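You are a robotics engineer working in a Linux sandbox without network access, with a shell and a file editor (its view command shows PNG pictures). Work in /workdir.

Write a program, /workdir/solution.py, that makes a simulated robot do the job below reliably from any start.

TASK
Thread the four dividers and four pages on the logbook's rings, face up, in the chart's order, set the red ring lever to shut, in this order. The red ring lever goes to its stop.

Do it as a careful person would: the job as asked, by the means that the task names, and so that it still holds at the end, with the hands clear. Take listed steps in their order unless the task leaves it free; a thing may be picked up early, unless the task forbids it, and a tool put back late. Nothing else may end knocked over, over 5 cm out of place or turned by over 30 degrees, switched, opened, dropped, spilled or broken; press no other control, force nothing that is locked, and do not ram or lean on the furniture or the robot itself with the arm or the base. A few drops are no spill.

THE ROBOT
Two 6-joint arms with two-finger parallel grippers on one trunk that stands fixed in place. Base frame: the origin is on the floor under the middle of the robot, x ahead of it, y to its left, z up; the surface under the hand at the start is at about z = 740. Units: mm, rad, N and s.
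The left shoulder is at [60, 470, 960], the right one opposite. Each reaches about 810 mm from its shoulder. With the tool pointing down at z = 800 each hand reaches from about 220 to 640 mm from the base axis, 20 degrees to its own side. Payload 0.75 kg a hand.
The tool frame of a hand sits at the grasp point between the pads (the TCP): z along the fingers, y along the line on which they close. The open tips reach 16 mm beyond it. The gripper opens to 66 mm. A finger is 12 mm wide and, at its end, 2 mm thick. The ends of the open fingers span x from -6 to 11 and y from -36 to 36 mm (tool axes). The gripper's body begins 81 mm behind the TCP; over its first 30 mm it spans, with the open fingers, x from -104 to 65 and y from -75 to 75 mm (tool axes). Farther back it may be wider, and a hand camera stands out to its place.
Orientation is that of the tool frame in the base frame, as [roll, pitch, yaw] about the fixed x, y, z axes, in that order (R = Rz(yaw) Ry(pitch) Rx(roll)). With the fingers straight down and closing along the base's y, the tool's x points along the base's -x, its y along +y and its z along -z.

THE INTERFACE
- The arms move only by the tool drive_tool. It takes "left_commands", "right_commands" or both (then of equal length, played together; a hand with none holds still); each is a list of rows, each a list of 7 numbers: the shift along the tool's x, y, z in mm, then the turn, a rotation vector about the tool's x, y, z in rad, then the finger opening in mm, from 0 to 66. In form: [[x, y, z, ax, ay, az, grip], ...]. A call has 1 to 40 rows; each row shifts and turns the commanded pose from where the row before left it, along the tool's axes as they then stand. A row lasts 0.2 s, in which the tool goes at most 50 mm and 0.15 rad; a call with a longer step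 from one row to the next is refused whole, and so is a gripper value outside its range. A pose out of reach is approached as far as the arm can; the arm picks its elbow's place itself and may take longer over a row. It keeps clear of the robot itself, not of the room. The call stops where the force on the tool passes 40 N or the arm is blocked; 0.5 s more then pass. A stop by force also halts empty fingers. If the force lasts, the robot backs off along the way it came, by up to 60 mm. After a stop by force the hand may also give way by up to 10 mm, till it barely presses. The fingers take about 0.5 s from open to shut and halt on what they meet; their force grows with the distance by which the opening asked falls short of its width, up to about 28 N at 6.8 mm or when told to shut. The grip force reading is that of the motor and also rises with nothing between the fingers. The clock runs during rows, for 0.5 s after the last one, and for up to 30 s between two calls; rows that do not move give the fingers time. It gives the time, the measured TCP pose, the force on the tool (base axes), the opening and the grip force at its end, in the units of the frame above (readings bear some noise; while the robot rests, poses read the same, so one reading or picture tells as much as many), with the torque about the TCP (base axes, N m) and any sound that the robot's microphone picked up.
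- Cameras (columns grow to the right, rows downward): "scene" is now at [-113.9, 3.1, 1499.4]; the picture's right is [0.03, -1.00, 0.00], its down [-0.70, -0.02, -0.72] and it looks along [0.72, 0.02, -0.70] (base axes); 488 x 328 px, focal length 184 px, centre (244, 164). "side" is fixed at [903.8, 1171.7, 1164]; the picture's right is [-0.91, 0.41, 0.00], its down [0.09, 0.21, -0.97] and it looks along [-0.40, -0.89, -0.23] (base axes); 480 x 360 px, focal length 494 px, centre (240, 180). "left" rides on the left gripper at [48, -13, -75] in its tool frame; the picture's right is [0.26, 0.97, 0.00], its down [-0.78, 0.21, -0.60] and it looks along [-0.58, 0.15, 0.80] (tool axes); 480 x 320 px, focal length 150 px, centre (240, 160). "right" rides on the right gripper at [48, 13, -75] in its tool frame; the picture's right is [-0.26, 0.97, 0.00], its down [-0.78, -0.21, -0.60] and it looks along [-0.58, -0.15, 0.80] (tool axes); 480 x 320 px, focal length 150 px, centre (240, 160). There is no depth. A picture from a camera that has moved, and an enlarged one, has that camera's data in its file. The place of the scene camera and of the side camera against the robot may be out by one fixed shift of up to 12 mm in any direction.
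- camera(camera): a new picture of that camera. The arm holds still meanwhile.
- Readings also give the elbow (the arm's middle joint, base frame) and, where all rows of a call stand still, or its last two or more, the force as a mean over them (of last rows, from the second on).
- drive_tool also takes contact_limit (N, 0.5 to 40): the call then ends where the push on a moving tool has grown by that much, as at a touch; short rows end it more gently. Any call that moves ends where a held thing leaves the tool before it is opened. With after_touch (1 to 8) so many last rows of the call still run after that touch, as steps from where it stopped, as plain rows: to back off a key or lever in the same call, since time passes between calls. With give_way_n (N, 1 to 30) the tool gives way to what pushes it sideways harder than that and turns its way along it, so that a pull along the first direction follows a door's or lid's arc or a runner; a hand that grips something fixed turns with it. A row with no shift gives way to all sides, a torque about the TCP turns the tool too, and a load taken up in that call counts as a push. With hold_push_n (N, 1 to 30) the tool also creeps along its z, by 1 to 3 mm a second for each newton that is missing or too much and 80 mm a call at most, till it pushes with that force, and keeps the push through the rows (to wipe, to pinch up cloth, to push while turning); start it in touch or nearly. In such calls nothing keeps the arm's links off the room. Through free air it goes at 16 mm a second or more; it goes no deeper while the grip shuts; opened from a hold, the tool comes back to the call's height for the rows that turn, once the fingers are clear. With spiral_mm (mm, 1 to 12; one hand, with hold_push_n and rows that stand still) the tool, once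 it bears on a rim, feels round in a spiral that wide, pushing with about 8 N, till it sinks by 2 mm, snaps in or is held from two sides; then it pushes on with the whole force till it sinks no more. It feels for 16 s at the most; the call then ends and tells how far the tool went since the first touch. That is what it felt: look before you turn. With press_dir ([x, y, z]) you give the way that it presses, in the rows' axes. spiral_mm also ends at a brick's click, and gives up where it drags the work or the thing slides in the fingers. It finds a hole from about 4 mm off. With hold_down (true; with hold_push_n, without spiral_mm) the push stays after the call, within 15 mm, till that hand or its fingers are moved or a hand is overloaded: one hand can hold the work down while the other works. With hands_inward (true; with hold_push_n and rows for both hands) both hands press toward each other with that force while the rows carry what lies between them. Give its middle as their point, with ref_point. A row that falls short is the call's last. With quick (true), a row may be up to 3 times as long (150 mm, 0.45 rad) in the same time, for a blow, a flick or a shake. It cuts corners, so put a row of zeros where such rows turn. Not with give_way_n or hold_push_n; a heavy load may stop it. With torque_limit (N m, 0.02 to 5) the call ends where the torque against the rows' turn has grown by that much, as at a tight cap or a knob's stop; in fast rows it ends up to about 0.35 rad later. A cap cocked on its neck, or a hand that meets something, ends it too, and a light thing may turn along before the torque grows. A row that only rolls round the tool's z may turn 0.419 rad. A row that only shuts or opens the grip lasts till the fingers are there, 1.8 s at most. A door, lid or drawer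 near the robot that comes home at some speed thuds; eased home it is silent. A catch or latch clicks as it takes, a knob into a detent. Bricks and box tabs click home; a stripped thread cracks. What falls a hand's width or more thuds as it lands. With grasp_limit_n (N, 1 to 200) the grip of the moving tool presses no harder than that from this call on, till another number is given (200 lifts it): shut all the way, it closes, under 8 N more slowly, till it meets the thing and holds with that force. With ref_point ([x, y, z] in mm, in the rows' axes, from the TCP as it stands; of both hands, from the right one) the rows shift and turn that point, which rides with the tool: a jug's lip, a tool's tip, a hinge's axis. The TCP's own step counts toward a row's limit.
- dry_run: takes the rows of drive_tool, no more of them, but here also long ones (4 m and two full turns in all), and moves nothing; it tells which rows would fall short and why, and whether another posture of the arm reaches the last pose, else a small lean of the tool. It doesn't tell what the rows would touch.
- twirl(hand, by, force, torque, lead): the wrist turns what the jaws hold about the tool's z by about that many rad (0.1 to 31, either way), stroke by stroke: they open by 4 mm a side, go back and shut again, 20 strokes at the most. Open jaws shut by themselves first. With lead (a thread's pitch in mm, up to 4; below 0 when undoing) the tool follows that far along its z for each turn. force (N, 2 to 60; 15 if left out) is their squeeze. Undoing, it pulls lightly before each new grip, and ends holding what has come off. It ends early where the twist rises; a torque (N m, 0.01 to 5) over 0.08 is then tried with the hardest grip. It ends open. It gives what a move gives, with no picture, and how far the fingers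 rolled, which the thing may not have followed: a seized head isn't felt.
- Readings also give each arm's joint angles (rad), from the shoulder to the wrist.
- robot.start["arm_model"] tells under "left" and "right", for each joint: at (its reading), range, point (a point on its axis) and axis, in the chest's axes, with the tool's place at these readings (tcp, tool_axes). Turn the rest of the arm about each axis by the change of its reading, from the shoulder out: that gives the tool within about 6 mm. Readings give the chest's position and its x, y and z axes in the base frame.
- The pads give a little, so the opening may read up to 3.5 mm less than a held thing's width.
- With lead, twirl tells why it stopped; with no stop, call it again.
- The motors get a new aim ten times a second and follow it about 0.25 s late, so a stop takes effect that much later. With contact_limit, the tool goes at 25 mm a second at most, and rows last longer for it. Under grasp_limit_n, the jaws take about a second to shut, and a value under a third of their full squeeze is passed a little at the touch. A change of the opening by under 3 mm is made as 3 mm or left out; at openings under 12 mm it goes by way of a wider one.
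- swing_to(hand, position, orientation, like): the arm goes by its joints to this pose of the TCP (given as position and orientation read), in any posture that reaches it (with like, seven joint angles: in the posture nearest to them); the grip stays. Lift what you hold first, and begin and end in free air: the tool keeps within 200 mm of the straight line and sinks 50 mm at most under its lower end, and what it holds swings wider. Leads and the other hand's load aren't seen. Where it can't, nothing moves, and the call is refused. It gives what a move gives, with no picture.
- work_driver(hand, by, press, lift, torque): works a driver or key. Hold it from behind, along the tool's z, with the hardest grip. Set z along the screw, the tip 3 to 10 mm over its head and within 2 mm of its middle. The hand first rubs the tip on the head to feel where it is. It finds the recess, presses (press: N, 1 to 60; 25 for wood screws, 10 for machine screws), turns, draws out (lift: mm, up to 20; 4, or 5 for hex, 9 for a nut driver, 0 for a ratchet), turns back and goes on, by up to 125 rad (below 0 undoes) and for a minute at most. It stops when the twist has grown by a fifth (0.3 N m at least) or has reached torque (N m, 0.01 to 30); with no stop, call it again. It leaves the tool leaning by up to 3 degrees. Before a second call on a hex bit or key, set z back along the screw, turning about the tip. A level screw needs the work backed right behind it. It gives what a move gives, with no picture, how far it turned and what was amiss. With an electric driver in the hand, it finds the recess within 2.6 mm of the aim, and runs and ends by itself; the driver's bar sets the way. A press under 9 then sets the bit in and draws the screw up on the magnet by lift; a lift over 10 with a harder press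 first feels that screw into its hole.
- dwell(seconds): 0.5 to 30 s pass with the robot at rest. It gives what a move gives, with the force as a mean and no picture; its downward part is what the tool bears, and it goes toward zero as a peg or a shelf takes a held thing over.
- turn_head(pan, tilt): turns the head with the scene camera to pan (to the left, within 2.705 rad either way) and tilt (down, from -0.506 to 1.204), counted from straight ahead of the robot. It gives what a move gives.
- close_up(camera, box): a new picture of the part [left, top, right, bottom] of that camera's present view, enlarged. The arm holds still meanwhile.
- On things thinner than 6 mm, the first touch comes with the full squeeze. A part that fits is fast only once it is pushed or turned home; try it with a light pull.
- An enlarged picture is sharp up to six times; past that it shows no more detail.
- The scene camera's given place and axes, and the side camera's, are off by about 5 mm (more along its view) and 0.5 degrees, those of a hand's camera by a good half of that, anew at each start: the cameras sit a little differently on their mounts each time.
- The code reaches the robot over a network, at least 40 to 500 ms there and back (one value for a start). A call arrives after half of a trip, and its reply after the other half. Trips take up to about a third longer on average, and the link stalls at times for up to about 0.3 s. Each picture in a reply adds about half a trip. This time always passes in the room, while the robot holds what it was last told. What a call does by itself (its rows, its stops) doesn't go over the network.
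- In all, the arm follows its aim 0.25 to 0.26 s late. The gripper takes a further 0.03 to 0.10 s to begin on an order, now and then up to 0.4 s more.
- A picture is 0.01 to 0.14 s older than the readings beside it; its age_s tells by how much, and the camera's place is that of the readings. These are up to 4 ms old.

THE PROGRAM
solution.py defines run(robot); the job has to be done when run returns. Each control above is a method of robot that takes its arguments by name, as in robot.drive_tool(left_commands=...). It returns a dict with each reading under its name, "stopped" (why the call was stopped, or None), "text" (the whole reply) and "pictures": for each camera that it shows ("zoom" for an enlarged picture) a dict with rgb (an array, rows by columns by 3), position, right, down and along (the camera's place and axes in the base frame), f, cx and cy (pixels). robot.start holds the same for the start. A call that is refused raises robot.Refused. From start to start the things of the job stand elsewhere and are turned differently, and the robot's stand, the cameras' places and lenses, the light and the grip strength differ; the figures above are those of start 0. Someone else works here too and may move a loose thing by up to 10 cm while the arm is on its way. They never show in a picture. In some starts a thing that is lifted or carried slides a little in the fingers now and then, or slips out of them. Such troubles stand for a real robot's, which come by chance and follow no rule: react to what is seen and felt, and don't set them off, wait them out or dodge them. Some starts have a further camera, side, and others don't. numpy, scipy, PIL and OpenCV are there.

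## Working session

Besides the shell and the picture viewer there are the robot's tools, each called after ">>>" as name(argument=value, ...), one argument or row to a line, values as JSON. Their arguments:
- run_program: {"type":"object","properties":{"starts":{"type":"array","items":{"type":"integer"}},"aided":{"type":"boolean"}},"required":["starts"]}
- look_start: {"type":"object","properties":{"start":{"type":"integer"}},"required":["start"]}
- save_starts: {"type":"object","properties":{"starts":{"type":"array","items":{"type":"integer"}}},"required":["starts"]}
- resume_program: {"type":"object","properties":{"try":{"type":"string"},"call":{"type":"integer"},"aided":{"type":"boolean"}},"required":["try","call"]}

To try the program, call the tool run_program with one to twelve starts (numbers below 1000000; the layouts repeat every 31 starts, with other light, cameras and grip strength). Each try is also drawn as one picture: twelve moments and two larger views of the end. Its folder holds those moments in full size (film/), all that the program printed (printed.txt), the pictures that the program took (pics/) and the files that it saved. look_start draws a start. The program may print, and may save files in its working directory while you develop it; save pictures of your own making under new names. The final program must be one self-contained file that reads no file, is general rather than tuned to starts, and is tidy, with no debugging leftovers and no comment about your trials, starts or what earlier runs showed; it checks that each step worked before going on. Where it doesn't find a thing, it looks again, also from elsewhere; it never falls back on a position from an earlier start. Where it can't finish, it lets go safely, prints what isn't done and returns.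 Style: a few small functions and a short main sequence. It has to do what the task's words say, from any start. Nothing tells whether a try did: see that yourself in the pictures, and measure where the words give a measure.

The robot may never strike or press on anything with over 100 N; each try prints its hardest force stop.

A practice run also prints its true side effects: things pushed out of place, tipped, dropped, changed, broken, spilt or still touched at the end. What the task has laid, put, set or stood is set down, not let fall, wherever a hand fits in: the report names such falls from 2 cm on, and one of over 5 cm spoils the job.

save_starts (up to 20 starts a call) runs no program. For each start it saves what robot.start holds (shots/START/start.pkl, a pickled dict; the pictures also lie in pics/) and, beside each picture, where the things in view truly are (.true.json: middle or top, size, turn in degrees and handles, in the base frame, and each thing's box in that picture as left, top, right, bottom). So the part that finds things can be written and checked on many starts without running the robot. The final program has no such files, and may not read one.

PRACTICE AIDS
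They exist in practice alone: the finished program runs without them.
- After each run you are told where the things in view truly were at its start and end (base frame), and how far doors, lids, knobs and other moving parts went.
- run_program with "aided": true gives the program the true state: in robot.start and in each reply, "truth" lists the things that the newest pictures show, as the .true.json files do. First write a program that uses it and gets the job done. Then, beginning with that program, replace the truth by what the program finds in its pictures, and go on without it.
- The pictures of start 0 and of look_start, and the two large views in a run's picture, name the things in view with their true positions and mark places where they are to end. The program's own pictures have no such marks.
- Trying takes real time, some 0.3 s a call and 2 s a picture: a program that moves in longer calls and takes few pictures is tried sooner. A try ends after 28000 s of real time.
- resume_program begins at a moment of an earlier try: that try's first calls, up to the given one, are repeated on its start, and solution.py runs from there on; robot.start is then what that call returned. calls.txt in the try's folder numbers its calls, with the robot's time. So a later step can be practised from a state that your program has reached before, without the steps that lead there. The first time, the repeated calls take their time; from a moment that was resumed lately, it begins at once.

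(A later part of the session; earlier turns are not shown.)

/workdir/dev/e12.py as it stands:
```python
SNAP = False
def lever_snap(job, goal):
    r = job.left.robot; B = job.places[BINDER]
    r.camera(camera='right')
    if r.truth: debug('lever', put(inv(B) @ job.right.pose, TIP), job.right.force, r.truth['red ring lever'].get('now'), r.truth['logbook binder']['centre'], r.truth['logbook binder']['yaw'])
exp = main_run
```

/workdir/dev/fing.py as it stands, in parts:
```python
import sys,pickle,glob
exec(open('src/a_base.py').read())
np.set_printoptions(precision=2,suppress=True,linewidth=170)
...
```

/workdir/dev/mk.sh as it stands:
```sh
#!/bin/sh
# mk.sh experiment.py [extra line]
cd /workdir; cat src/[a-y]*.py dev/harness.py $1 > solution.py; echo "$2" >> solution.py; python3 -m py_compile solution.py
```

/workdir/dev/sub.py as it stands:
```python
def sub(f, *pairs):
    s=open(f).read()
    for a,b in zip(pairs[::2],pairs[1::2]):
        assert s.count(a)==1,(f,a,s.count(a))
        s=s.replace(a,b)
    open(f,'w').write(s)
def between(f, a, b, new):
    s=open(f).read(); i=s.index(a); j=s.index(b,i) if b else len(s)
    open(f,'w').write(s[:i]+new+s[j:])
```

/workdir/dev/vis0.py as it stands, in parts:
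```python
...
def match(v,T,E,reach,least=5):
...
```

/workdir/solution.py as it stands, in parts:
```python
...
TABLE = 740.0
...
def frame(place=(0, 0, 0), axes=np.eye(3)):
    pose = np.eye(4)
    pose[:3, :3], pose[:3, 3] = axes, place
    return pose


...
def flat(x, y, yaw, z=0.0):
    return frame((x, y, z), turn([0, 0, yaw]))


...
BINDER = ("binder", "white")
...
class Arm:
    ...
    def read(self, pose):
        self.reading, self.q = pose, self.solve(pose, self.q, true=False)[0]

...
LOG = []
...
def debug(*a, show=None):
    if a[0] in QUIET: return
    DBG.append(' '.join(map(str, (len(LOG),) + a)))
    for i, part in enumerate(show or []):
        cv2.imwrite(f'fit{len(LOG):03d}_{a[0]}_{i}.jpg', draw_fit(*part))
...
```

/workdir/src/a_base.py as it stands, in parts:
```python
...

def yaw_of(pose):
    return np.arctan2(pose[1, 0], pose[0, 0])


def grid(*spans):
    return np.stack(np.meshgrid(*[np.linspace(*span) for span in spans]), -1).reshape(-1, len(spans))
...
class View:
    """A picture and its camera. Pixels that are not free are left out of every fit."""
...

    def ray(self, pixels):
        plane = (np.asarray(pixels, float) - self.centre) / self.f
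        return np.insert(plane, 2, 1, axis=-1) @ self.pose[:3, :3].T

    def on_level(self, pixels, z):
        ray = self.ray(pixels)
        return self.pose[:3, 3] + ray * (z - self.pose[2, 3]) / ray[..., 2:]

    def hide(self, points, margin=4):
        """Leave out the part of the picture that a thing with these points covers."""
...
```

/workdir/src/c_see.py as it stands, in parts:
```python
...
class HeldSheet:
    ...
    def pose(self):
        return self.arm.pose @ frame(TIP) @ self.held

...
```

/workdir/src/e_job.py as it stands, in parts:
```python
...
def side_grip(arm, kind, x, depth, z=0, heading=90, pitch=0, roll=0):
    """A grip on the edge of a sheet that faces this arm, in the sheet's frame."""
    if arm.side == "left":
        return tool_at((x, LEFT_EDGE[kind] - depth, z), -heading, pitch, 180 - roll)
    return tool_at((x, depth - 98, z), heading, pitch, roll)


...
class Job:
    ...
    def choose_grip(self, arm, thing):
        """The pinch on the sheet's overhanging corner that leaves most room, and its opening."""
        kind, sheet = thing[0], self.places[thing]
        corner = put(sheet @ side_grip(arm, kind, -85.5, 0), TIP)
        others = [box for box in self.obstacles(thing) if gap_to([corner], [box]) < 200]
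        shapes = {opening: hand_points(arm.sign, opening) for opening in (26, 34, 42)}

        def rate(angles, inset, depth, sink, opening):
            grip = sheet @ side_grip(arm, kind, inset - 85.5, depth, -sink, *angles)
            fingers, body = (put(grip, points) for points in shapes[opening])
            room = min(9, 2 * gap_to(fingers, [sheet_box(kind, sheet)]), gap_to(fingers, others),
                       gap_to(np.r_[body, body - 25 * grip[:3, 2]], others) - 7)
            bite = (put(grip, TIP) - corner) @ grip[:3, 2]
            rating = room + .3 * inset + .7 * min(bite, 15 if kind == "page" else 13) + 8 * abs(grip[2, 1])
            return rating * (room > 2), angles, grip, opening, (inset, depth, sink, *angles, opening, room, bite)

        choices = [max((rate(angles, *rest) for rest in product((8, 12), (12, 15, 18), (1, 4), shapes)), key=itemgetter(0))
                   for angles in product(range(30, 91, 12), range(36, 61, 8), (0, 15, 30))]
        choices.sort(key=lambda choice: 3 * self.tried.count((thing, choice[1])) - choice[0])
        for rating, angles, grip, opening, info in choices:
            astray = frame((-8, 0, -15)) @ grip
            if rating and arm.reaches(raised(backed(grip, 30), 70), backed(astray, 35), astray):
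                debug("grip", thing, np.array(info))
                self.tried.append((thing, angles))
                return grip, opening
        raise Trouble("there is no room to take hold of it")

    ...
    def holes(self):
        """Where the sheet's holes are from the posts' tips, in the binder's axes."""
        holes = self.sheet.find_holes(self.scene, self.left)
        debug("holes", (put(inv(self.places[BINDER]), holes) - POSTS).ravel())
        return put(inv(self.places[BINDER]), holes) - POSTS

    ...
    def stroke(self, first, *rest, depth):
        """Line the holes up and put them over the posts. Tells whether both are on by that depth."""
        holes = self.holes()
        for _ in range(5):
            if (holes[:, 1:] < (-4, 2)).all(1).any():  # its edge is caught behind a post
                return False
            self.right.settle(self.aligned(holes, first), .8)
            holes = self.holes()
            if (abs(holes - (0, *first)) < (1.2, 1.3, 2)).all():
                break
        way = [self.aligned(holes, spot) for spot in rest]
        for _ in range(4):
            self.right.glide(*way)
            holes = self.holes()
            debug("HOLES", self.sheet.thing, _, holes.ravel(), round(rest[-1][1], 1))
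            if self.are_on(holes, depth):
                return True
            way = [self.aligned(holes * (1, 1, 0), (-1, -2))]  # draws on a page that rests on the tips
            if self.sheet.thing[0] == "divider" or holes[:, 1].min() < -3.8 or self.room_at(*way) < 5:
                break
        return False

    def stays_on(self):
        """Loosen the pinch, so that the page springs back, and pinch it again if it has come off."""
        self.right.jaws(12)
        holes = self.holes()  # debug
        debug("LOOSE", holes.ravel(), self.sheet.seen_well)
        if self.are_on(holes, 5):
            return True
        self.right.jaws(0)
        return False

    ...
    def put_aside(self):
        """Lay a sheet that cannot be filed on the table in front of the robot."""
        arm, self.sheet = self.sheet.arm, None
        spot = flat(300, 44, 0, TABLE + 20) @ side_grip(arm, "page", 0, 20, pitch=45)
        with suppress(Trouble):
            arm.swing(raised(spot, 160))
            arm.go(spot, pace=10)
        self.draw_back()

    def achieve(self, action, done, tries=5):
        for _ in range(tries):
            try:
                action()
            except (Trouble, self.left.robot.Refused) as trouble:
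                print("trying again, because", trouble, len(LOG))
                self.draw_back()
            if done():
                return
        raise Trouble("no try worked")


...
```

```bash
cd /workdir && cp -r src old/src_ctx6 && python3 - <<'E'
exec(open('dev/sub.py').read())
f='src/e_job.py'
sub(f,", angles, grip, opening, (inset, depth, sink, *angles, opening, room, bite)",", angles, grip, opening")
sub(f,"for rating, angles, grip, opening, info in choices:","for rating, angles, grip, opening in choices:")
sub(f,'debug("grip", thing, np.array(info))','debug("grip", thing, angles, opening, round(rating, 1))')
sub(f,"        holes = self.holes()  # debug\n        debug(\"LOOSE\"","        holes = self.holes()\n        debug(\"LOOSE\"")
sub(f,'''                print("trying again, because", trouble, len(LOG))
''','''                print("Trying again, because", trouble)
                debug("TROUBLE", trouble)
''')
sub(f,'''        """Lay a sheet that cannot be filed on the table in front of the robot."""
        arm, self.sheet = self.sheet.arm, None
        spot = flat(300, 44, 0, TABLE + 20) @ side_grip(arm, "page", 0, 20, pitch=45)
''','''        """Lay a sheet that cannot be filed on the binder's open cover."""
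        arm, self.sheet = self.sheet.arm, None
        spot = self.places[BINDER] @ frame((0, 215, 20)) @ side_grip(arm, "page", 0, 20, pitch=45)
''')
E
cat > dev/final.py <<'E'
import glob,re,sys
text=''.join(open(f).read() for f in sorted(glob.glob('/workdir/src/[a-y]*.py')))
lines=[l for l in text.split('\n') if not re.match(r'\s*(debug|lever_snap|pick_snap)\(',l) and not l.endswith('# debug')]
out='\n'.join(lines)
assert 'debug' not in out and 'snap' not in out and 'LOG' not in out
compile(out,'solution.py','exec')
open(sys.argv[1] if len(sys.argv)>1 else '/workdir/solution.py','w').write(out)
print(len(lines),'lines; longest',max(map(len,lines)))
E
python3 dev/final.py && (python3 -m pyflakes solution.py || true); python3 - <<'E'
import ast,re
src=open('/workdir/solution.py').read()
t=ast.parse(src)
names=set()
for n in ast.walk(t):
    if isinstance(n,(ast.FunctionDef,ast.ClassDef)): names.add(n.name)
    if isinstance(n,ast.ImportFrom): names|={a.name for a in n.names}
    if isinstance(n,ast.Attribute) and isinstance(n.ctx,ast.Store): names.add(n.attr)
for n in t.body:
    if isinstance(n,ast.Assign): names|={x.id for x in n.targets if isinstance(x,ast.Name)}
print('unused',[n for n in names if len(re.findall(r'\b'+n+r'\b',src))<2])
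for n in ast.walk(t):
    if isinstance(n,ast.FunctionDef):
        st={x.id for x in ast.walk(n) if isinstance(x,ast.Name) and isinstance(x.ctx,ast.Store)}|{a.arg for a in n.args.args}
        ld={x.id for x in ast.walk(n) if isinstance(x,ast.Name) and isinstance(x.ctx,ast.Load)}
        if st-ld-{'_'}: print(n.name,st-ld)
print(sorted([(n.end_lineno-n.lineno+1,n.name) for n in ast.walk(t) if isinstance(n,ast.FunctionDef)])[-14:])
E
```

```text
1107 lines; longest 128
unused ['yaw_of', 'on_level', 'run']
[(14, 'run'), (16, 'fit_to'), (18, 'draw_back'), (18, 'match_edges'), (19, 'read_chart'), (20, '__init__'), (20, 'stroke'), (20, 'thread'), (21, 'find_holes'), (21, 'shut_rings'), (24, '__init__'), (24, 'pick'), (25, 'choose_grip'), (25, 'hand_over')]
python3.13: No module named pyflakes
```

```bash
cd /workdir && python3 - <<'E'
exec(open('dev/sub.py').read())
f='src/a_base.py'
sub(f,'''def yaw_of(pose):
    return np.arctan2(pose[1, 0], pose[0, 0])


''','')
sub(f,'''    def ray(self, pixels):
        plane = (np.asarray(pixels, float) - self.centre) / self.f
        return np.insert(plane, 2, 1, axis=-1) @ self.pose[:3, :3].T

    def on_level(self, pixels, z):
        ray = self.ray(pixels)
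        return self.pose[:3, 3] + ray * (z - self.pose[2, 3]) / ray[..., 2:]

''','')
open('dev/harness.py','a').write('''
def yaw_of(pose): return np.arctan2(pose[1, 0], pose[0, 0])
def _ray(self, pixels): return np.insert((np.asarray(pixels, float) - self.centre) / self.f, 2, 1, axis=-1) @ self.pose[:3, :3].T
def _on_level(self, pixels, z):
    ray = self.ray(pixels); return self.pose[:3, 3] + ray * (z - self.pose[2, 3]) / ray[..., 2:]
View.ray, View.on_level = _ray, _on_level
''')
E
grep -n "\.ray\|on_level\|yaw_of" src/*.py; sh dev/mk.sh dev/e12.py; python3 -c "
import random; random.seed(7)
print([l+31*random.randint(5,30000) for l in (1,4,6,10,11,14,20,24,25,27,29,30)])"
```

```text
[329097, 153392, 401208, 661364, 49208, 73732, 834416, 544508, 95784, 371624, 592160, 59085]
```

>>> run_program(
  starts=[329097,153392,401208,661364,49208,73732,834416,544508,95784,371624,592160,59085],
)

```text
start 329097: the program ran to its end; ended at 1236 s after 599 calls; force stops 0; side effects: none; picture: runs/039_start329097/film.png
truly, at the start (base frame, mm): blue divider middle [564.0, 289.0, 786.0], turned -91.0 degrees; shut down page middle [380.0, -254.0, 762.0], its own corners [[294.0, -204.0, 761.0], [294.0, -312.0, 762.0], [465.0, -312.0, 762.0], [465.0, -204.0, 762.0]], 100% lying open; green divider middle [547.0, -414.0, 786.0], turned -90.0 degrees; cameras page middle [380.0, 436.0, 762.0], its own corners [[295.0, 486.0, 761.0], [295.0, 378.0, 761.0], [466.0, 378.0, 762.0], [466.0, 486.0, 762.0]], 100% lying open; yellow divider middle [547.0, 438.0, 786.0], turned -87.0 degrees; batteries page middle [380.0, -388.0, 762.0], its own corners [[294.0, -338.0, 761.0], [294.0, -446.0, 761.0], [465.0, -446.0, 762.0], [465.0, -338.0,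 762.0]], 100% lying open; red divider middle [568.0, -250.0, 786.0], turned -90.0 degrees; start up page middle [380.0, 302.0, 762.0], its own corners [[295.0, 352.0, 761.0], [295.0, 244.0, 761.0], [466.0, 244.0, 762.0], [466.0, 352.0, 762.0]], 100% lying open; logbook binder middle [458.0, -73.0, 756.0], turned -97.0 degrees; red ring lever middle [380.0, 1.0, 751.0], turned to 45.0 degrees (shut 0.0, open 45.0); logbook ring bow middle [467.0, 4.0, 774.0], turned to 45.0 degrees (shut 0.0, open 45.0); logbook front cover middle [482.0, 131.0, 741.0], turned to -0.0 degrees (shut 90.0, open 0.0); logbook spine middle [470.0, 30.0, 741.0], turned to -0.0 degrees (shut 90.0, open 0.0)
truly, at the end (base frame, mm): blue divider middle [459.0, -83.0, 744.0], turned -97.0 degrees; shut down page middle [458.0, -78.0, 745.0], its own corners [[379.0, -19.0, 745.0], [367.0, -126.0, 745.0], [537.0, -144.0, 745.0], [549.0, -37.0, 745.0]], 100% lying open; green divider middle [458.0, -83.0, 746.0], turned -97.0 degrees; cameras page middle [459.0, -78.0, 747.0], its own corners [[379.0, -19.0, 747.0], [368.0, -127.0, 747.0], [538.0, -145.0, 747.0], [549.0, -37.0, 747.0]], 100% lying open; yellow divider middle [458.0, -83.0, 748.0], turned -98.0 degrees; batteries page middle [459.0, -79.0, 749.0], its own corners [[379.0, -21.0, 749.0], [369.0, -129.0, 749.0], [539.0, -144.0, 749.0], [549.0, -37.0, 749.0]], 100% lying open; red divider middle [458.0, -84.0, 750.0], turned -98.0 degrees; start up page middle [456.0, -79.0, 751.0], its own corners [[379.0, -18.0, 753.0], [364.0, -125.0, 750.0], [533.0, -148.0, 750.0], [548.0, -41.0, 751.0]], 100% lying open; logbook binder middle [458.0, -71.0, 756.0], turned -97.0 degrees; red ring lever middle [389.0, 3.0, 761.0], turned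 to -0.0 degrees (shut 0.0, open 45.0)
truly, parts that move: red ring lever turns from 0 (shut) to 45 (open) degrees: 45 at the start, 0 to 45 on the way, -0 at the end; logbook ring bow turns from 0 (shut) to 45 (open) degrees: 45 at the start, 0 to 45 on the way, -0 at the end; logbook front cover turns from 90 (shut) to 0 (open) degrees: -0 at the start, -0 to 1 on the way, -0 at the end; logbook spine turns from 90 (shut) to 0 (open) degrees: -0 at the start, -1.4 to 0.1 on the way, -0 at the end; hole punch lever turns from 0 (shut) to 16 (open) degrees: -0 at the start, -0 to -0 on the way, -0 at the end
All eight sheets are on the rings, and the rings are shut.

start 153392: the program ran to its end; ended at 1108 s after 603 calls; force stops 0; side effects: none; picture: runs/039_start153392/film.png
truly, at the start (base frame, mm): blue divider middle [566.0, 292.0, 786.0], turned -91.0 degrees; shut down page middle [380.0, -254.0, 762.0], its own corners [[294.0, -204.0, 761.0], [294.0, -312.0, 762.0], [465.0, -312.0, 762.0], [465.0, -204.0, 762.0]], 100% lying open; green divider middle [566.0, -406.0, 786.0], turned -83.0 degrees; cameras page middle [380.0, 436.0, 762.0], its own corners [[295.0, 486.0, 761.0], [295.0, 378.0, 761.0], [466.0, 378.0, 762.0], [466.0, 486.0, 762.0]], 100% lying open; yellow divider middle [565.0, 443.0, 786.0], turned -89.0 degrees; batteries page middle [380.0, -388.0, 762.0], its own corners [[294.0, -338.0, 761.0], [294.0, -446.0, 761.0], [465.0, -446.0, 762.0], [465.0, -338.0, 762.0]], 100% lying open; red divider middle [568.0, -250.0, 786.0], turned -90.0 degrees; start up page middle [380.0, 302.0, 762.0], its own corners [[295.0, 352.0, 761.0], [295.0, 244.0, 761.0], [466.0, 244.0, 762.0], [466.0, 352.0, 762.0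]], 100% lying open; logbook binder middle [439.0, -72.0, 756.0], turned -100.0 degrees; red ring lever middle [365.0, 6.0, 751.0], turned to 45.0 degrees (shut 0.0, open 45.0); logbook ring bow middle [453.0, 3.0, 774.0], turned to 45.0 degrees (shut 0.0, open 45.0); logbook front cover middle [475.0, 130.0, 741.0], turned to -0.0 degrees (shut 90.0, open 0.0); logbook spine middle [457.0, 29.0, 741.0], turned to -0.0 degrees (shut 90.0, open 0.0)
truly, at the end (base frame, mm): blue divider middle [436.0, -84.0, 744.0], turned -101.0 degrees; shut down page middle [438.0, -80.0, 745.0], its own corners [[361.0, -17.0, 745.0], [345.0, -124.0, 745.0], [514.0, -150.0, 745.0], [530.0, -43.0, 745.0]], 100% lying open; green divider middle [434.0, -84.0, 746.0], turned -102.0 degrees; cameras page middle [436.0, -79.0, 747.0], its own corners [[361.0, -14.0, 747.0], [341.0, -121.0, 747.0], [510.0, -151.0, 747.0], [529.0, -45.0, 747.0]], 100% lying open; yellow divider middle [437.0, -82.0, 748.0], turned -101.0 degrees; batteries page middle [437.0, -80.0, 749.0], its own corners [[361.0, -17.0, 749.0], [344.0, -124.0, 749.0], [512.0, -151.0, 749.0], [529.0, -44.0, 749.0]], 100% lying open; red divider middle [435.0, -82.0, 750.0], turned -101.0 degrees; start up page middle [434.0, -80.0, 751.0], its own corners [[360.0, -14.0, 750.0], [339.0, -120.0, 750.0], [507.0, -153.0, 750.0], [527.0, -47.0, 751.0]], 100% lying open; logbook binder middle [437.0, -71.0, 756.0], turned -101.0 degrees; red ring lever middle [372.0, 6.0, 761.0], turned to -0.0 degrees (shut 0.0, open 45.0)
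truly, parts that move: red ring lever turns from 0 (shut) to 45 (open) degrees: 45 at the start, -0 to 45 on the way, -0 at the end; logbook ring bow turns from 0 (shut) to 45 (open) degrees: 45 at the start, -0 to 45 on the way, -0 at the end; logbook front cover turns from 90 (shut) to 0 (open) degrees: -0 at the start, -0 to 1.4 on the way, -0 at the end; logbook spine turns from 90 (shut) to 0 (open) degrees: -0 at the start, -1.9 to -0 on the way, -0 at the end; hole punch lever turns from 0 (shut) to 16 (open) degrees: -0 at the start, -0 to -0 on the way, -0 at the end
All eight sheets are on the rings, and the rings are shut.

start 401208: the program ran to its end; ended at 911 s after 562 calls; force stops 0; side effects: none; picture: runs/039_start401208/film.png
truly, at the start (base frame, mm): blue divider middle [552.0, 281.0, 786.0], turned -85.0 degrees; shut down page middle [380.0, -254.0, 762.0], its own corners [[294.0, -204.0, 761.0], [294.0, -312.0, 762.0], [465.0, -312.0, 762.0], [465.0, -204.0, 762.0]], 100% lying open; green divider middle [561.0, -409.0, 786.0], turned -83.0 degrees; cameras page middle [380.0, 436.0, 762.0], its own corners [[295.0, 486.0, 761.0], [295.0, 378.0, 761.0], [466.0, 378.0, 762.0], [466.0, 486.0, 762.0]], 100% lying open; yellow divider middle [547.0, 449.0, 786.0], turned -81.0 degrees; batteries page middle [380.0, -388.0, 762.0], its own corners [[294.0, -338.0, 761.0], [294.0, -446.0, 761.0], [465.0, -446.0, 762.0], [465.0, -338.0, 762.0]], 100% lying open; red divider middle [568.0, -250.0, 786.0], turned -90.0 degrees; start up page middle [380.0, 302.0, 762.0], its own corners [[295.0, 352.0, 761.0], [295.0, 244.0, 761.0], [466.0, 244.0, 762.0], [466.0, 352.0, 762.0]], 100% lying open; logbook binder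 middle [437.0, -65.0, 756.0], turned -101.0 degrees; red ring lever middle [363.0, 14.0, 751.0], turned to 45.0 degrees (shut 0.0, open 45.0); logbook ring bow middle [451.0, 11.0, 774.0], turned to 45.0 degrees (shut 0.0, open 45.0); logbook front cover middle [475.0, 137.0, 741.0], turned to -0.0 degrees (shut 90.0, open 0.0); logbook spine middle [456.0, 36.0, 741.0], turned to -0.0 degrees (shut 90.0, open 0.0)
truly, at the end (base frame, mm): blue divider middle [435.0, -78.0, 744.0], turned -102.0 degrees; shut down page middle [437.0, -74.0, 745.0], its own corners [[362.0, -9.0, 745.0], [343.0, -115.0, 745.0], [511.0, -146.0, 745.0], [530.0, -40.0, 745.0]], 100% lying open; green divider middle [435.0, -78.0, 746.0], turned -102.0 degrees; cameras page middle [435.0, -74.0, 747.0], its own corners [[361.0, -8.0, 747.0], [340.0, -114.0, 747.0], [508.0, -148.0, 747.0], [529.0, -42.0, 747.0]], 100% lying open; yellow divider middle [433.0, -76.0, 748.0], turned -103.0 degrees; batteries page middle [435.0, -74.0, 749.0], its own corners [[362.0, -8.0, 749.0], [340.0, -114.0, 749.0], [508.0, -148.0, 749.0], [529.0, -42.0, 749.0]], 100% lying open; red divider middle [436.0, -78.0, 750.0], turned -102.0 degrees; start up page middle [434.0, -74.0, 751.0], its own corners [[361.0, -7.0, 751.0], [339.0, -112.0, 750.0], [506.0, -148.0, 750.0], [529.0, -43.0, 751.0]], 100% lying open; logbook binder middle [437.0, -65.0, 756.0], turned -101.0 degrees; red ring lever middle [373.0, 13.0, 761.0], turned to -0.0 degrees (shut 0.0, open 45.0)
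truly, parts that move: red ring lever turns from 0 (shut) to 45 (open) degrees: 45 at the start, 0 to 45 on the way, -0 at the end; logbook ring bow turns from 0 (shut) to 45 (open) degrees: 45 at the start, 0 to 45 on the way, -0 at the end; logbook front cover turns from 90 (shut) to 0 (open) degrees: -0 at the start, -0 to 2.2 on the way, -0 at the end; logbook spine turns from 90 (shut) to 0 (open) degrees: -0 at the start, -3 to -0 on the way, -0 at the end; hole punch lever turns from 0 (shut) to 16 (open) degrees: -0 at the start, -0 to -0 on the way, -0 at the end
All eight sheets are on the rings, and the rings are shut.

start 661364: the program ran to its end; ended at 988 s after 590 calls; force stops 0; side effects: none; picture: runs/039_start661364/film.png
truly, at the start (base frame, mm): blue divider middle [548.0, 171.0, 786.0], turned -85.0 degrees; shut down page middle [380.0, -354.0, 762.0], its own corners [[294.0, -304.0, 761.0], [294.0, -412.0, 762.0], [465.0, -412.0, 762.0], [465.0, -304.0, 762.0]], 100% lying open; green divider middle [545.0, -516.0, 786.0], turned -88.0 degrees; cameras page middle [380.0, 336.0, 762.0], its own corners [[295.0, 386.0, 761.0], [295.0, 278.0, 761.0], [466.0, 278.0, 762.0], [466.0, 386.0, 762.0]], 100% lying open; yellow divider middle [560.0, 341.0, 786.0], turned -96.0 degrees; batteries page middle [380.0, -488.0, 762.0], its own corners [[294.0, -438.0, 761.0], [294.0, -546.0, 761.0], [465.0, -546.0, 762.0], [465.0, -438.0, 762.0]], 100% lying open; red divider middle [568.0, -350.0, 786.0], turned -90.0 degrees; start up page middle [380.0, 202.0, 762.0], its own corners [[295.0, 252.0, 761.0], [295.0, 144.0, 761.0], [466.0, 144.0, 762.0], [466.0, 252.0, 762.0]], 100% lying open; logbook binder middle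 [418.0, -182.0, 756.0], turned -91.0 degrees; red ring lever middle [333.0, -116.0, 751.0], turned to 45.0 degrees (shut 0.0, open 45.0); logbook front cover middle [423.0, 23.0, 741.0], turned to -0.0 degrees (shut 90.0, open 0.0); logbook ring bow middle [420.0, -105.0, 774.0], turned to 45.0 degrees (shut 0.0, open 45.0); logbook spine middle [420.0, -79.0, 741.0], turned to -0.0 degrees (shut 90.0, open 0.0)
truly, at the end (base frame, mm): blue divider middle [423.0, -194.0, 744.0], turned -91.0 degrees; shut down page middle [424.0, -190.0, 745.0], its own corners [[337.0, -142.0, 745.0], [340.0, -250.0, 745.0], [511.0, -246.0, 745.0], [508.0, -138.0, 745.0]], 100% lying open; green divider middle [423.0, -195.0, 746.0], turned -91.0 degrees; cameras page middle [422.0, -190.0, 747.0], its own corners [[336.0, -142.0, 747.0], [338.0, -250.0, 747.0], [509.0, -246.0, 747.0], [507.0, -138.0, 747.0]], 100% lying open; yellow divider middle [421.0, -195.0, 748.0], turned -91.0 degrees; batteries page middle [421.0, -191.0, 749.0], its own corners [[336.0, -140.0, 749.0], [335.0, -248.0, 749.0], [506.0, -250.0, 749.0], [507.0, -142.0, 749.0]], 100% lying open; red divider middle [420.0, -195.0, 750.0], turned -91.0 degrees; start up page middle [422.0, -190.0, 751.0], its own corners [[335.0, -141.0, 751.0], [337.0, -249.0, 750.0], [508.0, -247.0, 750.0], [506.0, -139.0, 751.0]], 100% lying open; logbook binder middle [422.0, -182.0, 756.0], turned -91.0 degrees; red ring lever middle [344.0, -117.0, 761.0], turned to -0.0 degrees (shut 0.0, open 45.0); logbook ring bow middle [422.0, -129.0, 775.0], turned to -0.0 degrees (shut 0.0, open 45.0)
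truly, parts that move: red ring lever turns from 0 (shut) to 45 (open) degrees: 45 at the start, -0 to 45 on the way, -0 at the end; logbook front cover turns from 90 (shut) to 0 (open) degrees: -0 at the start, -0 to 2.1 on the way, -0 at the end; logbook ring bow turns from 0 (shut) to 45 (open) degrees: 45 at the start, -0 to 45 on the way, -0 at the end; logbook spine turns from 90 (shut) to 0 (open) degrees: -0 at the start, -3 to -0 on the way, -0 at the end; hole punch lever turns from 0 (shut) to 16 (open) degrees: -0 at the start, -0 to -0 on the way, -0 at the end
All eight sheets are on the rings, and the rings are shut.

start 49208: the program did not end by itself; ended at 772 s after 461 calls; force stops 0; side effects: log divider is still touched; picture: runs/039_start49208/film.png
truly, at the start (base frame, mm): blue divider middle [552.0, 300.0, 786.0], turned -91.0 degrees; shut down page middle [380.0, -254.0, 762.0], its own corners [[294.0, -204.0, 761.0], [294.0, -312.0, 762.0], [465.0, -312.0, 762.0], [465.0, -204.0, 762.0]], 100% lying open; green divider middle [569.0, -391.0, 786.0], turned -91.0 degrees; cameras page middle [380.0, 436.0, 762.0], its own corners [[295.0, 486.0, 761.0], [295.0, 378.0, 761.0], [466.0, 378.0, 762.0], [466.0, 486.0, 762.0]], 100% lying open; yellow divider middle [543.0, 456.0, 786.0], turned -85.0 degrees; batteries page middle [380.0, -388.0, 762.0], its own corners [[294.0, -338.0, 761.0], [294.0, -446.0, 761.0], [465.0, -446.0, 762.0], [465.0, -338.0, 762.0]], 100% lying open; red divider middle [553.0, -243.0, 786.0], turned -91.0 degrees; start up page middle [380.0, 302.0, 762.0], its own corners [[295.0, 352.0, 761.0], [295.0, 244.0, 761.0], [466.0, 244.0, 762.0], [466.0, 352.0, 762.0]], 100%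 lying open; logbook binder middle [457.0, -63.0, 756.0], turned -95.0 degrees; red ring lever middle [376.0, 9.0, 751.0], turned to 45.0 degrees (shut 0.0, open 45.0); logbook front cover middle [476.0, 142.0, 741.0], turned to -0.0 degrees (shut 90.0, open 0.0); logbook ring bow middle [464.0, 14.0, 774.0], turned to 45.0 degrees (shut 0.0, open 45.0); logbook spine middle [466.0, 40.0, 741.0], turned to -0.0 degrees (shut 90.0, open 0.0)
truly, at the end (base frame, mm): blue divider middle [455.0, -73.0, 744.0], turned -96.0 degrees; shut down page middle [454.0, -69.0, 745.0], its own corners [[376.0, -8.0, 745.0], [362.0, -116.0, 745.0], [532.0, -137.0, 745.0], [545.0, -30.0, 745.0]], 100% lying open; green divider middle [457.0, -75.0, 746.0], turned -95.0 degrees; cameras page middle [455.0, -69.0, 747.0], its own corners [[376.0, -10.0, 747.0], [364.0, -117.0, 747.0], [534.0, -136.0, 747.0], [546.0, -28.0, 747.0]], 100% lying open; yellow divider middle [453.0, -72.0, 748.0], turned -97.0 degrees; batteries page middle [454.0, -69.0, 749.0], its own corners [[376.0, -9.0, 749.0], [362.0, -116.0, 751.0], [532.0, -138.0, 748.0], [546.0, -31.0, 749.0]], 100% lying open; red divider middle [368.0, -16.0, 933.0], turned -89.0 degrees; start up page middle [380.0, 302.0, 762.0], its own corners [[295.0, 352.0, 761.0], [295.0, 244.0, 761.0], [466.0, 244.0, 762.0], [466.0, 352.0, 762.0]], 100% lying open; logbook binder middle [457.0, -61.0, 756.0], turned -95.0 degrees; red ring lever middle [377.0, 11.0, 751.0], turned to 45.0 degrees (shut 0.0, open 45.0); logbook ring bow middle [464.0, 15.0, 774.0], turned to 45.0 degrees (shut 0.0, open 45.0); logbook front cover middle [476.0, 143.0, 741.0], turned to -0.0 degrees (shut 90.0, open 0.0); logbook spine middle [467.0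, 41.0, 741.0], turned to -0.0 degrees (shut 90.0, open 0.0)
truly, parts that move: red ring lever turns from 0 (shut) to 45 (open) degrees: 45 at the start, 45 to 45 on the way, 45 at the end; logbook front cover turns from 90 (shut) to 0 (open) degrees: -0 at the start, -0 to -0 on the way, -0 at the end; logbook ring bow turns from 0 (shut) to 45 (open) degrees: 45 at the start, 45 to 45 on the way, 45 at the end; logbook spine turns from 90 (shut) to 0 (open) degrees: -0 at the start, -0 to -0 on the way, -0 at the end; hole punch lever turns from 0 (shut) to 16 (open) degrees: -0 at the start, -0 to -0 on the way, -0 at the end

start 73732: the program ran to its end; ended at 944 s after 573 calls; force stops 0; side effects: none; picture: runs/039_start73732/film.png
truly, at the start (base frame, mm): blue divider middle [558.0, 288.0, 786.0], turned -91.0 degrees; shut down page middle [380.0, -254.0, 762.0], its own corners [[294.0, -204.0, 761.0], [294.0, -312.0, 762.0], [465.0, -312.0, 762.0], [465.0, -204.0, 762.0]], 100% lying open; green divider middle [562.0, -423.0, 786.0], turned -86.0 degrees; cameras page middle [380.0, 436.0, 762.0], its own corners [[295.0, 486.0, 761.0], [295.0, 378.0, 761.0], [466.0, 378.0, 762.0], [466.0, 486.0, 762.0]], 100% lying open; yellow divider middle [558.0, 444.0, 786.0], turned -88.0 degrees; batteries page middle [380.0, -388.0, 762.0], its own corners [[294.0, -338.0, 761.0], [294.0, -446.0, 761.0], [465.0, -446.0, 762.0], [465.0, -338.0, 762.0]], 100% lying open; red divider middle [540.0, -250.0, 786.0], turned -90.0 degrees; start up page middle [380.0, 302.0, 762.0], its own corners [[295.0, 352.0, 761.0], [295.0, 244.0, 761.0], [466.0, 244.0, 762.0], [466.0, 352.0, 762.0]], 100% lying open; logbook binder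 middle [458.0, -71.0, 756.0], turned -100.0 degrees; red ring lever middle [383.0, 7.0, 751.0], turned to 45.0 degrees (shut 0.0, open 45.0); logbook ring bow middle [471.0, 5.0, 774.0], turned to 45.0 degrees (shut 0.0, open 45.0); logbook spine middle [476.0, 31.0, 741.0], turned to -0.0 degrees (shut 90.0, open 0.0); logbook front cover middle [493.0, 132.0, 741.0], turned to -0.0 degrees (shut 90.0, open 0.0)
truly, at the end (base frame, mm): blue divider middle [455.0, -85.0, 744.0], turned -99.0 degrees; shut down page middle [452.0, -80.0, 745.0], its own corners [[377.0, -15.0, 745.0], [358.0, -121.0, 745.0], [526.0, -153.0, 745.0], [546.0, -46.0, 745.0]], 100% lying open; green divider middle [455.0, -84.0, 746.0], turned -98.0 degrees; cameras page middle [453.0, -80.0, 747.0], its own corners [[377.0, -16.0, 747.0], [359.0, -123.0, 747.0], [528.0, -151.0, 747.0], [545.0, -44.0, 747.0]], 100% lying open; yellow divider middle [454.0, -83.0, 748.0], turned -99.0 degrees; batteries page middle [453.0, -80.0, 749.0], its own corners [[377.0, -16.0, 749.0], [359.0, -123.0, 749.0], [527.0, -152.0, 749.0], [545.0, -45.0, 749.0]], 100% lying open; red divider middle [457.0, -85.0, 750.0], turned -98.0 degrees; start up page middle [454.0, -81.0, 751.0], its own corners [[378.0, -17.0, 751.0], [360.0, -123.0, 750.0], [529.0, -152.0, 750.0], [547.0, -45.0, 751.0]], 100% lying open; logbook binder middle [456.0, -72.0, 756.0], turned -99.0 degrees; red ring lever middle [389.0, 3.0, 761.0], turned to -0.0 degrees (shut 0.0, open 45.0)
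truly, parts that move: red ring lever turns from 0 (shut) to 45 (open) degrees: 45 at the start, -0 to 45 on the way, -0 at the end; logbook ring bow turns from 0 (shut) to 45 (open) degrees: 45 at the start, -0 to 45 on the way, -0 at the end; logbook spine turns from 90 (shut) to 0 (open) degrees: -0 at the start, -0.9 to -0 on the way, -0 at the end; logbook front cover turns from 90 (shut) to 0 (open) degrees: -0 at the start, -0 to 0.7 on the way, -0 at the end; hole punch lever turns from 0 (shut) to 16 (open) degrees: -0 at the start, -0 to -0 on the way, -0 at the end
All eight sheets are on the rings, and the rings are shut.

start 834416: the program ran to its end; ended at 920 s after 557 calls; force stops 0; side effects: none; picture: runs/039_start834416/film.png
truly, at the start (base frame, mm): blue divider middle [572.0, 173.0, 786.0], turned -90.0 degrees; shut down page middle [380.0, -354.0, 762.0], its own corners [[294.0, -304.0, 761.0], [294.0, -412.0, 762.0], [465.0, -412.0, 762.0], [465.0, -304.0, 762.0]], 100% lying open; green divider middle [546.0, -517.0, 786.0], turned -97.0 degrees; cameras page middle [380.0, 336.0, 762.0], its own corners [[295.0, 386.0, 761.0], [295.0, 278.0, 761.0], [466.0, 278.0, 762.0], [466.0, 386.0, 762.0]], 100% lying open; yellow divider middle [549.0, 345.0, 786.0], turned -96.0 degrees; batteries page middle [380.0, -488.0, 762.0], its own corners [[294.0, -438.0, 761.0], [294.0, -546.0, 761.0], [465.0, -546.0, 762.0], [465.0, -438.0, 762.0]], 100% lying open; red divider middle [568.0, -350.0, 786.0], turned -90.0 degrees; start up page middle [380.0, 202.0, 762.0], its own corners [[295.0, 252.0, 761.0], [295.0, 144.0, 761.0], [466.0, 144.0, 762.0], [466.0, 252.0, 762.0]], 100% lying open; logbook binder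 middle [439.0, -184.0, 756.0], turned -94.0 degrees; red ring lever middle [357.0, -114.0, 751.0], turned to 45.0 degrees (shut 0.0, open 45.0); logbook ring bow middle [445.0, -108.0, 774.0], turned to 45.0 degrees (shut 0.0, open 45.0); logbook spine middle [447.0, -82.0, 741.0], turned to -0.0 degrees (shut 90.0, open 0.0); logbook front cover middle [455.0, 20.0, 741.0], turned to -0.0 degrees (shut 90.0, open 0.0)
truly, at the end (base frame, mm): blue divider middle [433.0, -194.0, 744.0], turned -96.0 degrees; shut down page middle [438.0, -191.0, 745.0], its own corners [[355.0, -136.0, 745.0], [350.0, -244.0, 745.0], [521.0, -253.0, 745.0], [526.0, -145.0, 745.0]], 100% lying open; green divider middle [436.0, -195.0, 746.0], turned -96.0 degrees; cameras page middle [437.0, -190.0, 747.0], its own corners [[355.0, -134.0, 747.0], [348.0, -242.0, 747.0], [519.0, -254.0, 747.0], [526.0, -146.0, 747.0]], 100% lying open; yellow divider middle [435.0, -196.0, 748.0], turned -95.0 degrees; batteries page middle [438.0, -191.0, 749.0], its own corners [[356.0, -135.0, 749.0], [349.0, -243.0, 749.0], [520.0, -254.0, 749.0], [527.0, -146.0, 749.0]], 100% lying open; red divider middle [435.0, -195.0, 750.0], turned -96.0 degrees; start up page middle [436.0, -189.0, 751.0], its own corners [[356.0, -131.0, 751.0], [345.0, -238.0, 750.0], [515.0, -256.0, 750.0], [526.0, -149.0, 751.0]], 100% lying open; logbook binder middle [436.0, -182.0, 756.0], turned -95.0 degrees; red ring lever middle [364.0, -112.0, 761.0], turned to -0.0 degrees (shut 0.0, open 45.0); logbook ring bow middle [441.0, -129.0, 775.0], turned to -0.0 degrees (shut 0.0, open 45.0)
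truly, parts that move: red ring lever turns from 0 (shut) to 45 (open) degrees: 45 at the start, -0 to 45 on the way, -0 at the end; logbook ring bow turns from 0 (shut) to 45 (open) degrees: 45 at the start, -0 to 45 on the way, -0 at the end; logbook spine turns from 90 (shut) to 0 (open) degrees: -0 at the start, -2.2 to -0 on the way, -0 at the end; logbook front cover turns from 90 (shut) to 0 (open) degrees: -0 at the start, -0 to 1.6 on the way, -0 at the end; hole punch lever turns from 0 (shut) to 16 (open) degrees: -0 at the start, -0 to -0 on the way, -0 at the end
All eight sheets are on the rings, and the rings are shut.

start 544508: the program ran to its end; ended at 1090 s after 726 calls; force stops 0; side effects: none; picture: runs/039_start544508/film.png
truly, at the start (base frame, mm): blue divider middle [554.0, 281.0, 786.0], turned -97.0 degrees; shut down page middle [380.0, -254.0, 762.0], its own corners [[294.0, -204.0, 761.0], [294.0, -312.0, 762.0], [465.0, -312.0, 762.0], [465.0, -204.0, 762.0]], 100% lying open; green divider middle [542.0, -413.0, 786.0], turned -95.0 degrees; cameras page middle [380.0, 436.0, 762.0], its own corners [[295.0, 486.0, 761.0], [295.0, 378.0, 761.0], [466.0, 378.0, 762.0], [466.0, 486.0, 762.0]], 100% lying open; yellow divider middle [560.0, 462.0, 786.0], turned -91.0 degrees; batteries page middle [380.0, -388.0, 762.0], its own corners [[294.0, -338.0, 761.0], [294.0, -446.0, 761.0], [465.0, -446.0, 762.0], [465.0, -338.0, 762.0]], 100% lying open; red divider middle [568.0, -250.0, 786.0], turned -90.0 degrees; start up page middle [380.0, 302.0, 762.0], its own corners [[295.0, 352.0, 761.0], [295.0, 244.0, 761.0], [466.0, 244.0, 762.0], [466.0, 352.0, 762.0]], 100% lying open; logbook binder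 middle [450.0, -68.0, 756.0], turned -75.0 degrees; red ring lever middle [349.0, -28.0, 751.0], turned to 45.0 degrees (shut 0.0, open 45.0); logbook ring bow middle [430.0, 7.0, 774.0], turned to 45.0 degrees (shut 0.0, open 45.0); logbook front cover middle [398.0, 131.0, 741.0], turned to -0.0 degrees (shut 90.0, open 0.0); logbook spine middle [424.0, 32.0, 741.0], turned to -0.0 degrees (shut 90.0, open 0.0)
truly, at the end (base frame, mm): blue divider middle [448.0, -80.0, 744.0], turned -76.0 degrees; shut down page middle [446.0, -77.0, 745.0], its own corners [[352.0, -46.0, 745.0], [375.0, -152.0, 745.0], [542.0, -115.0, 745.0], [519.0, -10.0, 745.0]], 100% lying open; green divider middle [450.0, -79.0, 746.0], turned -76.0 degrees; cameras page middle [446.0, -76.0, 747.0], its own corners [[351.0, -46.0, 747.0], [375.0, -152.0, 747.0], [542.0, -114.0, 747.0], [518.0, -9.0, 747.0]], 100% lying open; yellow divider middle [447.0, -80.0, 748.0], turned -77.0 degrees; batteries page middle [445.0, -77.0, 749.0], its own corners [[351.0, -46.0, 749.0], [375.0, -152.0, 749.0], [541.0, -115.0, 749.0], [518.0, -9.0, 749.0]], 100% lying open; red divider middle [447.0, -80.0, 750.0], turned -77.0 degrees; start up page middle [446.0, -76.0, 751.0], its own corners [[351.0, -48.0, 751.0], [378.0, -153.0, 750.0], [544.0, -110.0, 750.0], [517.0, -6.0, 751.0]], 100% lying open; logbook binder middle [446.0, -68.0, 756.0], turned -75.0 degrees; red ring lever middle [354.0, -26.0, 761.0], turned to -0.0 degrees (shut 0.0, open 45.0)
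truly, parts that move: red ring lever turns from 0 (shut) to 45 (open) degrees: 45 at the start, -0 to 45 on the way, -0 at the end; logbook ring bow turns from 0 (shut) to 45 (open) degrees: 45 at the start, -0 to 45 on the way, -0 at the end; logbook front cover turns from 90 (shut) to 0 (open) degrees: -0 at the start, -0 to -0 on the way, -0 at the end; logbook spine turns from 90 (shut) to 0 (open) degrees: -0 at the start, -0.1 to 0.1 on the way, -0 at the end; hole punch lever turns from 0 (shut) to 16 (open) degrees: -0 at the start, -0 to -0 on the way, -0 at the end
Trying again, because its holes do not go onto the posts
All eight sheets are on the rings, and the rings are shut.

start 95784: the program ran to its end; ended at 897 s after 548 calls; force stops 0; side effects: none; picture: runs/039_start95784/film.png
truly, at the start (base frame, mm): blue divider middle [549.0, 284.0, 786.0], turned -97.0 degrees; shut down page middle [380.0, -254.0, 762.0], its own corners [[294.0, -204.0, 761.0], [294.0, -312.0, 762.0], [465.0, -312.0, 762.0], [465.0, -204.0, 762.0]], 100% lying open; green divider middle [550.0, -417.0, 786.0], turned -97.0 degrees; cameras page middle [380.0, 436.0, 762.0], its own corners [[295.0, 486.0, 761.0], [295.0, 378.0, 761.0], [466.0, 378.0, 762.0], [466.0, 486.0, 762.0]], 100% lying open; yellow divider middle [550.0, 457.0, 786.0], turned -77.0 degrees; batteries page middle [380.0, -388.0, 762.0], its own corners [[294.0, -338.0, 761.0], [294.0, -446.0, 761.0], [465.0, -446.0, 762.0], [465.0, -338.0, 762.0]], 100% lying open; red divider middle [560.0, -248.0, 786.0], turned -86.0 degrees; start up page middle [380.0, 302.0, 762.0], its own corners [[295.0, 352.0, 761.0], [295.0, 244.0, 761.0], [466.0, 244.0, 762.0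], [466.0, 352.0, 762.0]], 100% lying open; logbook binder middle [451.0, -72.0, 756.0], turned -85.0 degrees; red ring lever middle [359.0, -16.0, 751.0], turned to 45.0 degrees (shut 0.0, open 45.0); logbook ring bow middle [444.0, 4.0, 774.0], turned to 45.0 degrees (shut 0.0, open 45.0); logbook front cover middle [433.0, 132.0, 741.0], turned to -0.0 degrees (shut 90.0, open 0.0); logbook spine middle [442.0, 30.0, 741.0], turned to -0.0 degrees (shut 90.0, open 0.0)
truly, at the end (base frame, mm): blue divider middle [450.0, -82.0, 744.0], turned -86.0 degrees; shut down page middle [447.0, -79.0, 745.0], its own corners [[359.0, -34.0, 745.0], [365.0, -141.0, 745.0], [536.0, -132.0, 745.0], [530.0, -24.0, 745.0]], 100% lying open; green divider middle [450.0, -84.0, 746.0], turned -86.0 degrees; cameras page middle [446.0, -80.0, 747.0], its own corners [[359.0, -33.0, 747.0], [363.0, -141.0, 747.0], [534.0, -134.0, 747.0], [530.0, -26.0, 747.0]], 100% lying open; yellow divider middle [449.0, -85.0, 748.0], turned -86.0 degrees; batteries page middle [446.0, -80.0, 749.0], its own corners [[359.0, -34.0, 749.0], [364.0, -142.0, 749.0], [535.0, -133.0, 749.0], [529.0, -26.0, 749.0]], 100% lying open; red divider middle [450.0, -84.0, 749.0], turned -86.0 degrees; start up page middle [448.0, -80.0, 751.0], its own corners [[359.0, -36.0, 753.0], [366.0, -144.0, 750.0], [537.0, -132.0, 750.0], [529.0, -24.0, 750.0]], 100% lying open; logbook binder middle [448.0, -71.0, 756.0], turned -86.0 degrees; red ring lever middle [364.0, -14.0, 761.0], turned to -0.0 degrees (shut 0.0, open 45.0)
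truly, parts that move: red ring lever turns from 0 (shut) to 45 (open) degrees: 45 at the start, 0 to 45 on the way, -0 at the end; logbook ring bow turns from 0 (shut) to 45 (open) degrees: 45 at the start, 0 to 45 on the way, -0 at the end; logbook front cover turns from 90 (shut) to 0 (open) degrees: -0 at the start, -0 to 0.7 on the way, -0 at the end; logbook spine turns from 90 (shut) to 0 (open) degrees: -0 at the start, -0.9 to -0 on the way, -0 at the end; hole punch lever turns from 0 (shut) to 16 (open) degrees: -0 at the start, -0 to -0 on the way, -0 at the end
All eight sheets are on the rings, and the rings are shut.

start 371624: the program ran to its end; ended at 1218 s after 604 calls; force stops 0; side effects: none; picture: runs/039_start371624/film.png
truly, at the start (base frame, mm): blue divider middle [499.0, 244.0, 786.0], turned -91.0 degrees; shut down page middle [330.0, -304.0, 762.0], its own corners [[244.0, -254.0, 761.0], [244.0, -362.0, 762.0], [415.0, -362.0, 762.0], [415.0, -254.0, 762.0]], 100% lying open; green divider middle [511.0, -465.0, 786.0], turned -95.0 degrees; cameras page middle [330.0, 386.0, 762.0], its own corners [[245.0, 436.0, 761.0], [245.0, 328.0, 761.0], [416.0, 328.0, 762.0], [416.0, 436.0, 762.0]], 100% lying open; yellow divider middle [493.0, 402.0, 786.0], turned -93.0 degrees; batteries page middle [330.0, -438.0, 762.0], its own corners [[244.0, -388.0, 761.0], [244.0, -496.0, 761.0], [415.0, -496.0, 762.0], [415.0, -388.0, 762.0]], 100% lying open; red divider middle [505.0, -303.0, 786.0], turned -88.0 degrees; start up page middle [330.0, 252.0, 762.0], its own corners [[245.0, 302.0, 761.0], [245.0, 194.0, 761.0], [416.0, 194.0, 762.0], [416.0, 302.0, 762.0]], 100% lying open; logbook binder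 middle [436.0, -127.0, 756.0], turned -95.0 degrees; red ring lever middle [356.0, -55.0, 751.0], turned to 45.0 degrees (shut 0.0, open 45.0); logbook front cover middle [456.0, 77.0, 741.0], turned to -0.0 degrees (shut 90.0, open 0.0); logbook ring bow middle [444.0, -50.0, 774.0], turned to 45.0 degrees (shut 0.0, open 45.0); logbook spine middle [446.0, -25.0, 741.0], turned to -0.0 degrees (shut 90.0, open 0.0); filing chart middle [749.0, -47.0, 873.0], turned -90.0 degrees
truly, at the end (base frame, mm): blue divider middle [437.0, -136.0, 744.0], turned -96.0 degrees; shut down page middle [433.0, -134.0, 745.0], its own corners [[356.0, -72.0, 745.0], [340.0, -179.0, 745.0], [509.0, -204.0, 745.0], [525.0, -97.0, 745.0]], 100% lying open; green divider middle [437.0, -137.0, 746.0], turned -96.0 degrees; cameras page middle [433.0, -134.0, 747.0], its own corners [[355.0, -72.0, 747.0], [340.0, -179.0, 747.0], [509.0, -203.0, 747.0], [525.0, -96.0, 747.0]], 100% lying open; yellow divider middle [435.0, -139.0, 748.0], turned -97.0 degrees; batteries page middle [433.0, -134.0, 749.0], its own corners [[356.0, -72.0, 749.0], [340.0, -179.0, 749.0], [509.0, -204.0, 749.0], [525.0, -97.0, 749.0]], 100% lying open; red divider middle [432.0, -138.0, 750.0], turned -97.0 degrees; start up page middle [434.0, -135.0, 751.0], its own corners [[355.0, -75.0, 751.0], [342.0, -182.0, 750.0], [511.0, -203.0, 750.0], [525.0, -95.0, 751.0]], 100% lying open; logbook binder middle [436.0, -126.0, 756.0], turned -96.0 degrees; red ring lever middle [365.0, -54.0, 761.0], turned to -0.0 degrees (shut 0.0, open 45.0); box file middle [755.0, -550.0, 920.0], turned -90.0 degrees
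truly, parts that move: red ring lever turns from 0 (shut) to 45 (open) degrees: 45 at the start, -0 to 45 on the way, -0 at the end; logbook front cover turns from 90 (shut) to 0 (open) degrees: -0 at the start, -0 to 0.4 on the way, -0 at the end; logbook ring bow turns from 0 (shut) to 45 (open) degrees: 45 at the start, -0 to 45 on the way, -0 at the end; logbook spine turns from 90 (shut) to 0 (open) degrees: -0 at the start, -0.6 to -0 on the way, -0 at the end; hole punch lever turns from 0 (shut) to 16 (open) degrees: -0 at the start, -0 to -0 on the way, -0 at the end
All eight sheets are on the rings, and the rings are shut.

start 592160: the program ran to its end; ended at 1109 s after 559 calls; force stops 0; side effects: none; picture: runs/039_start592160/film.png
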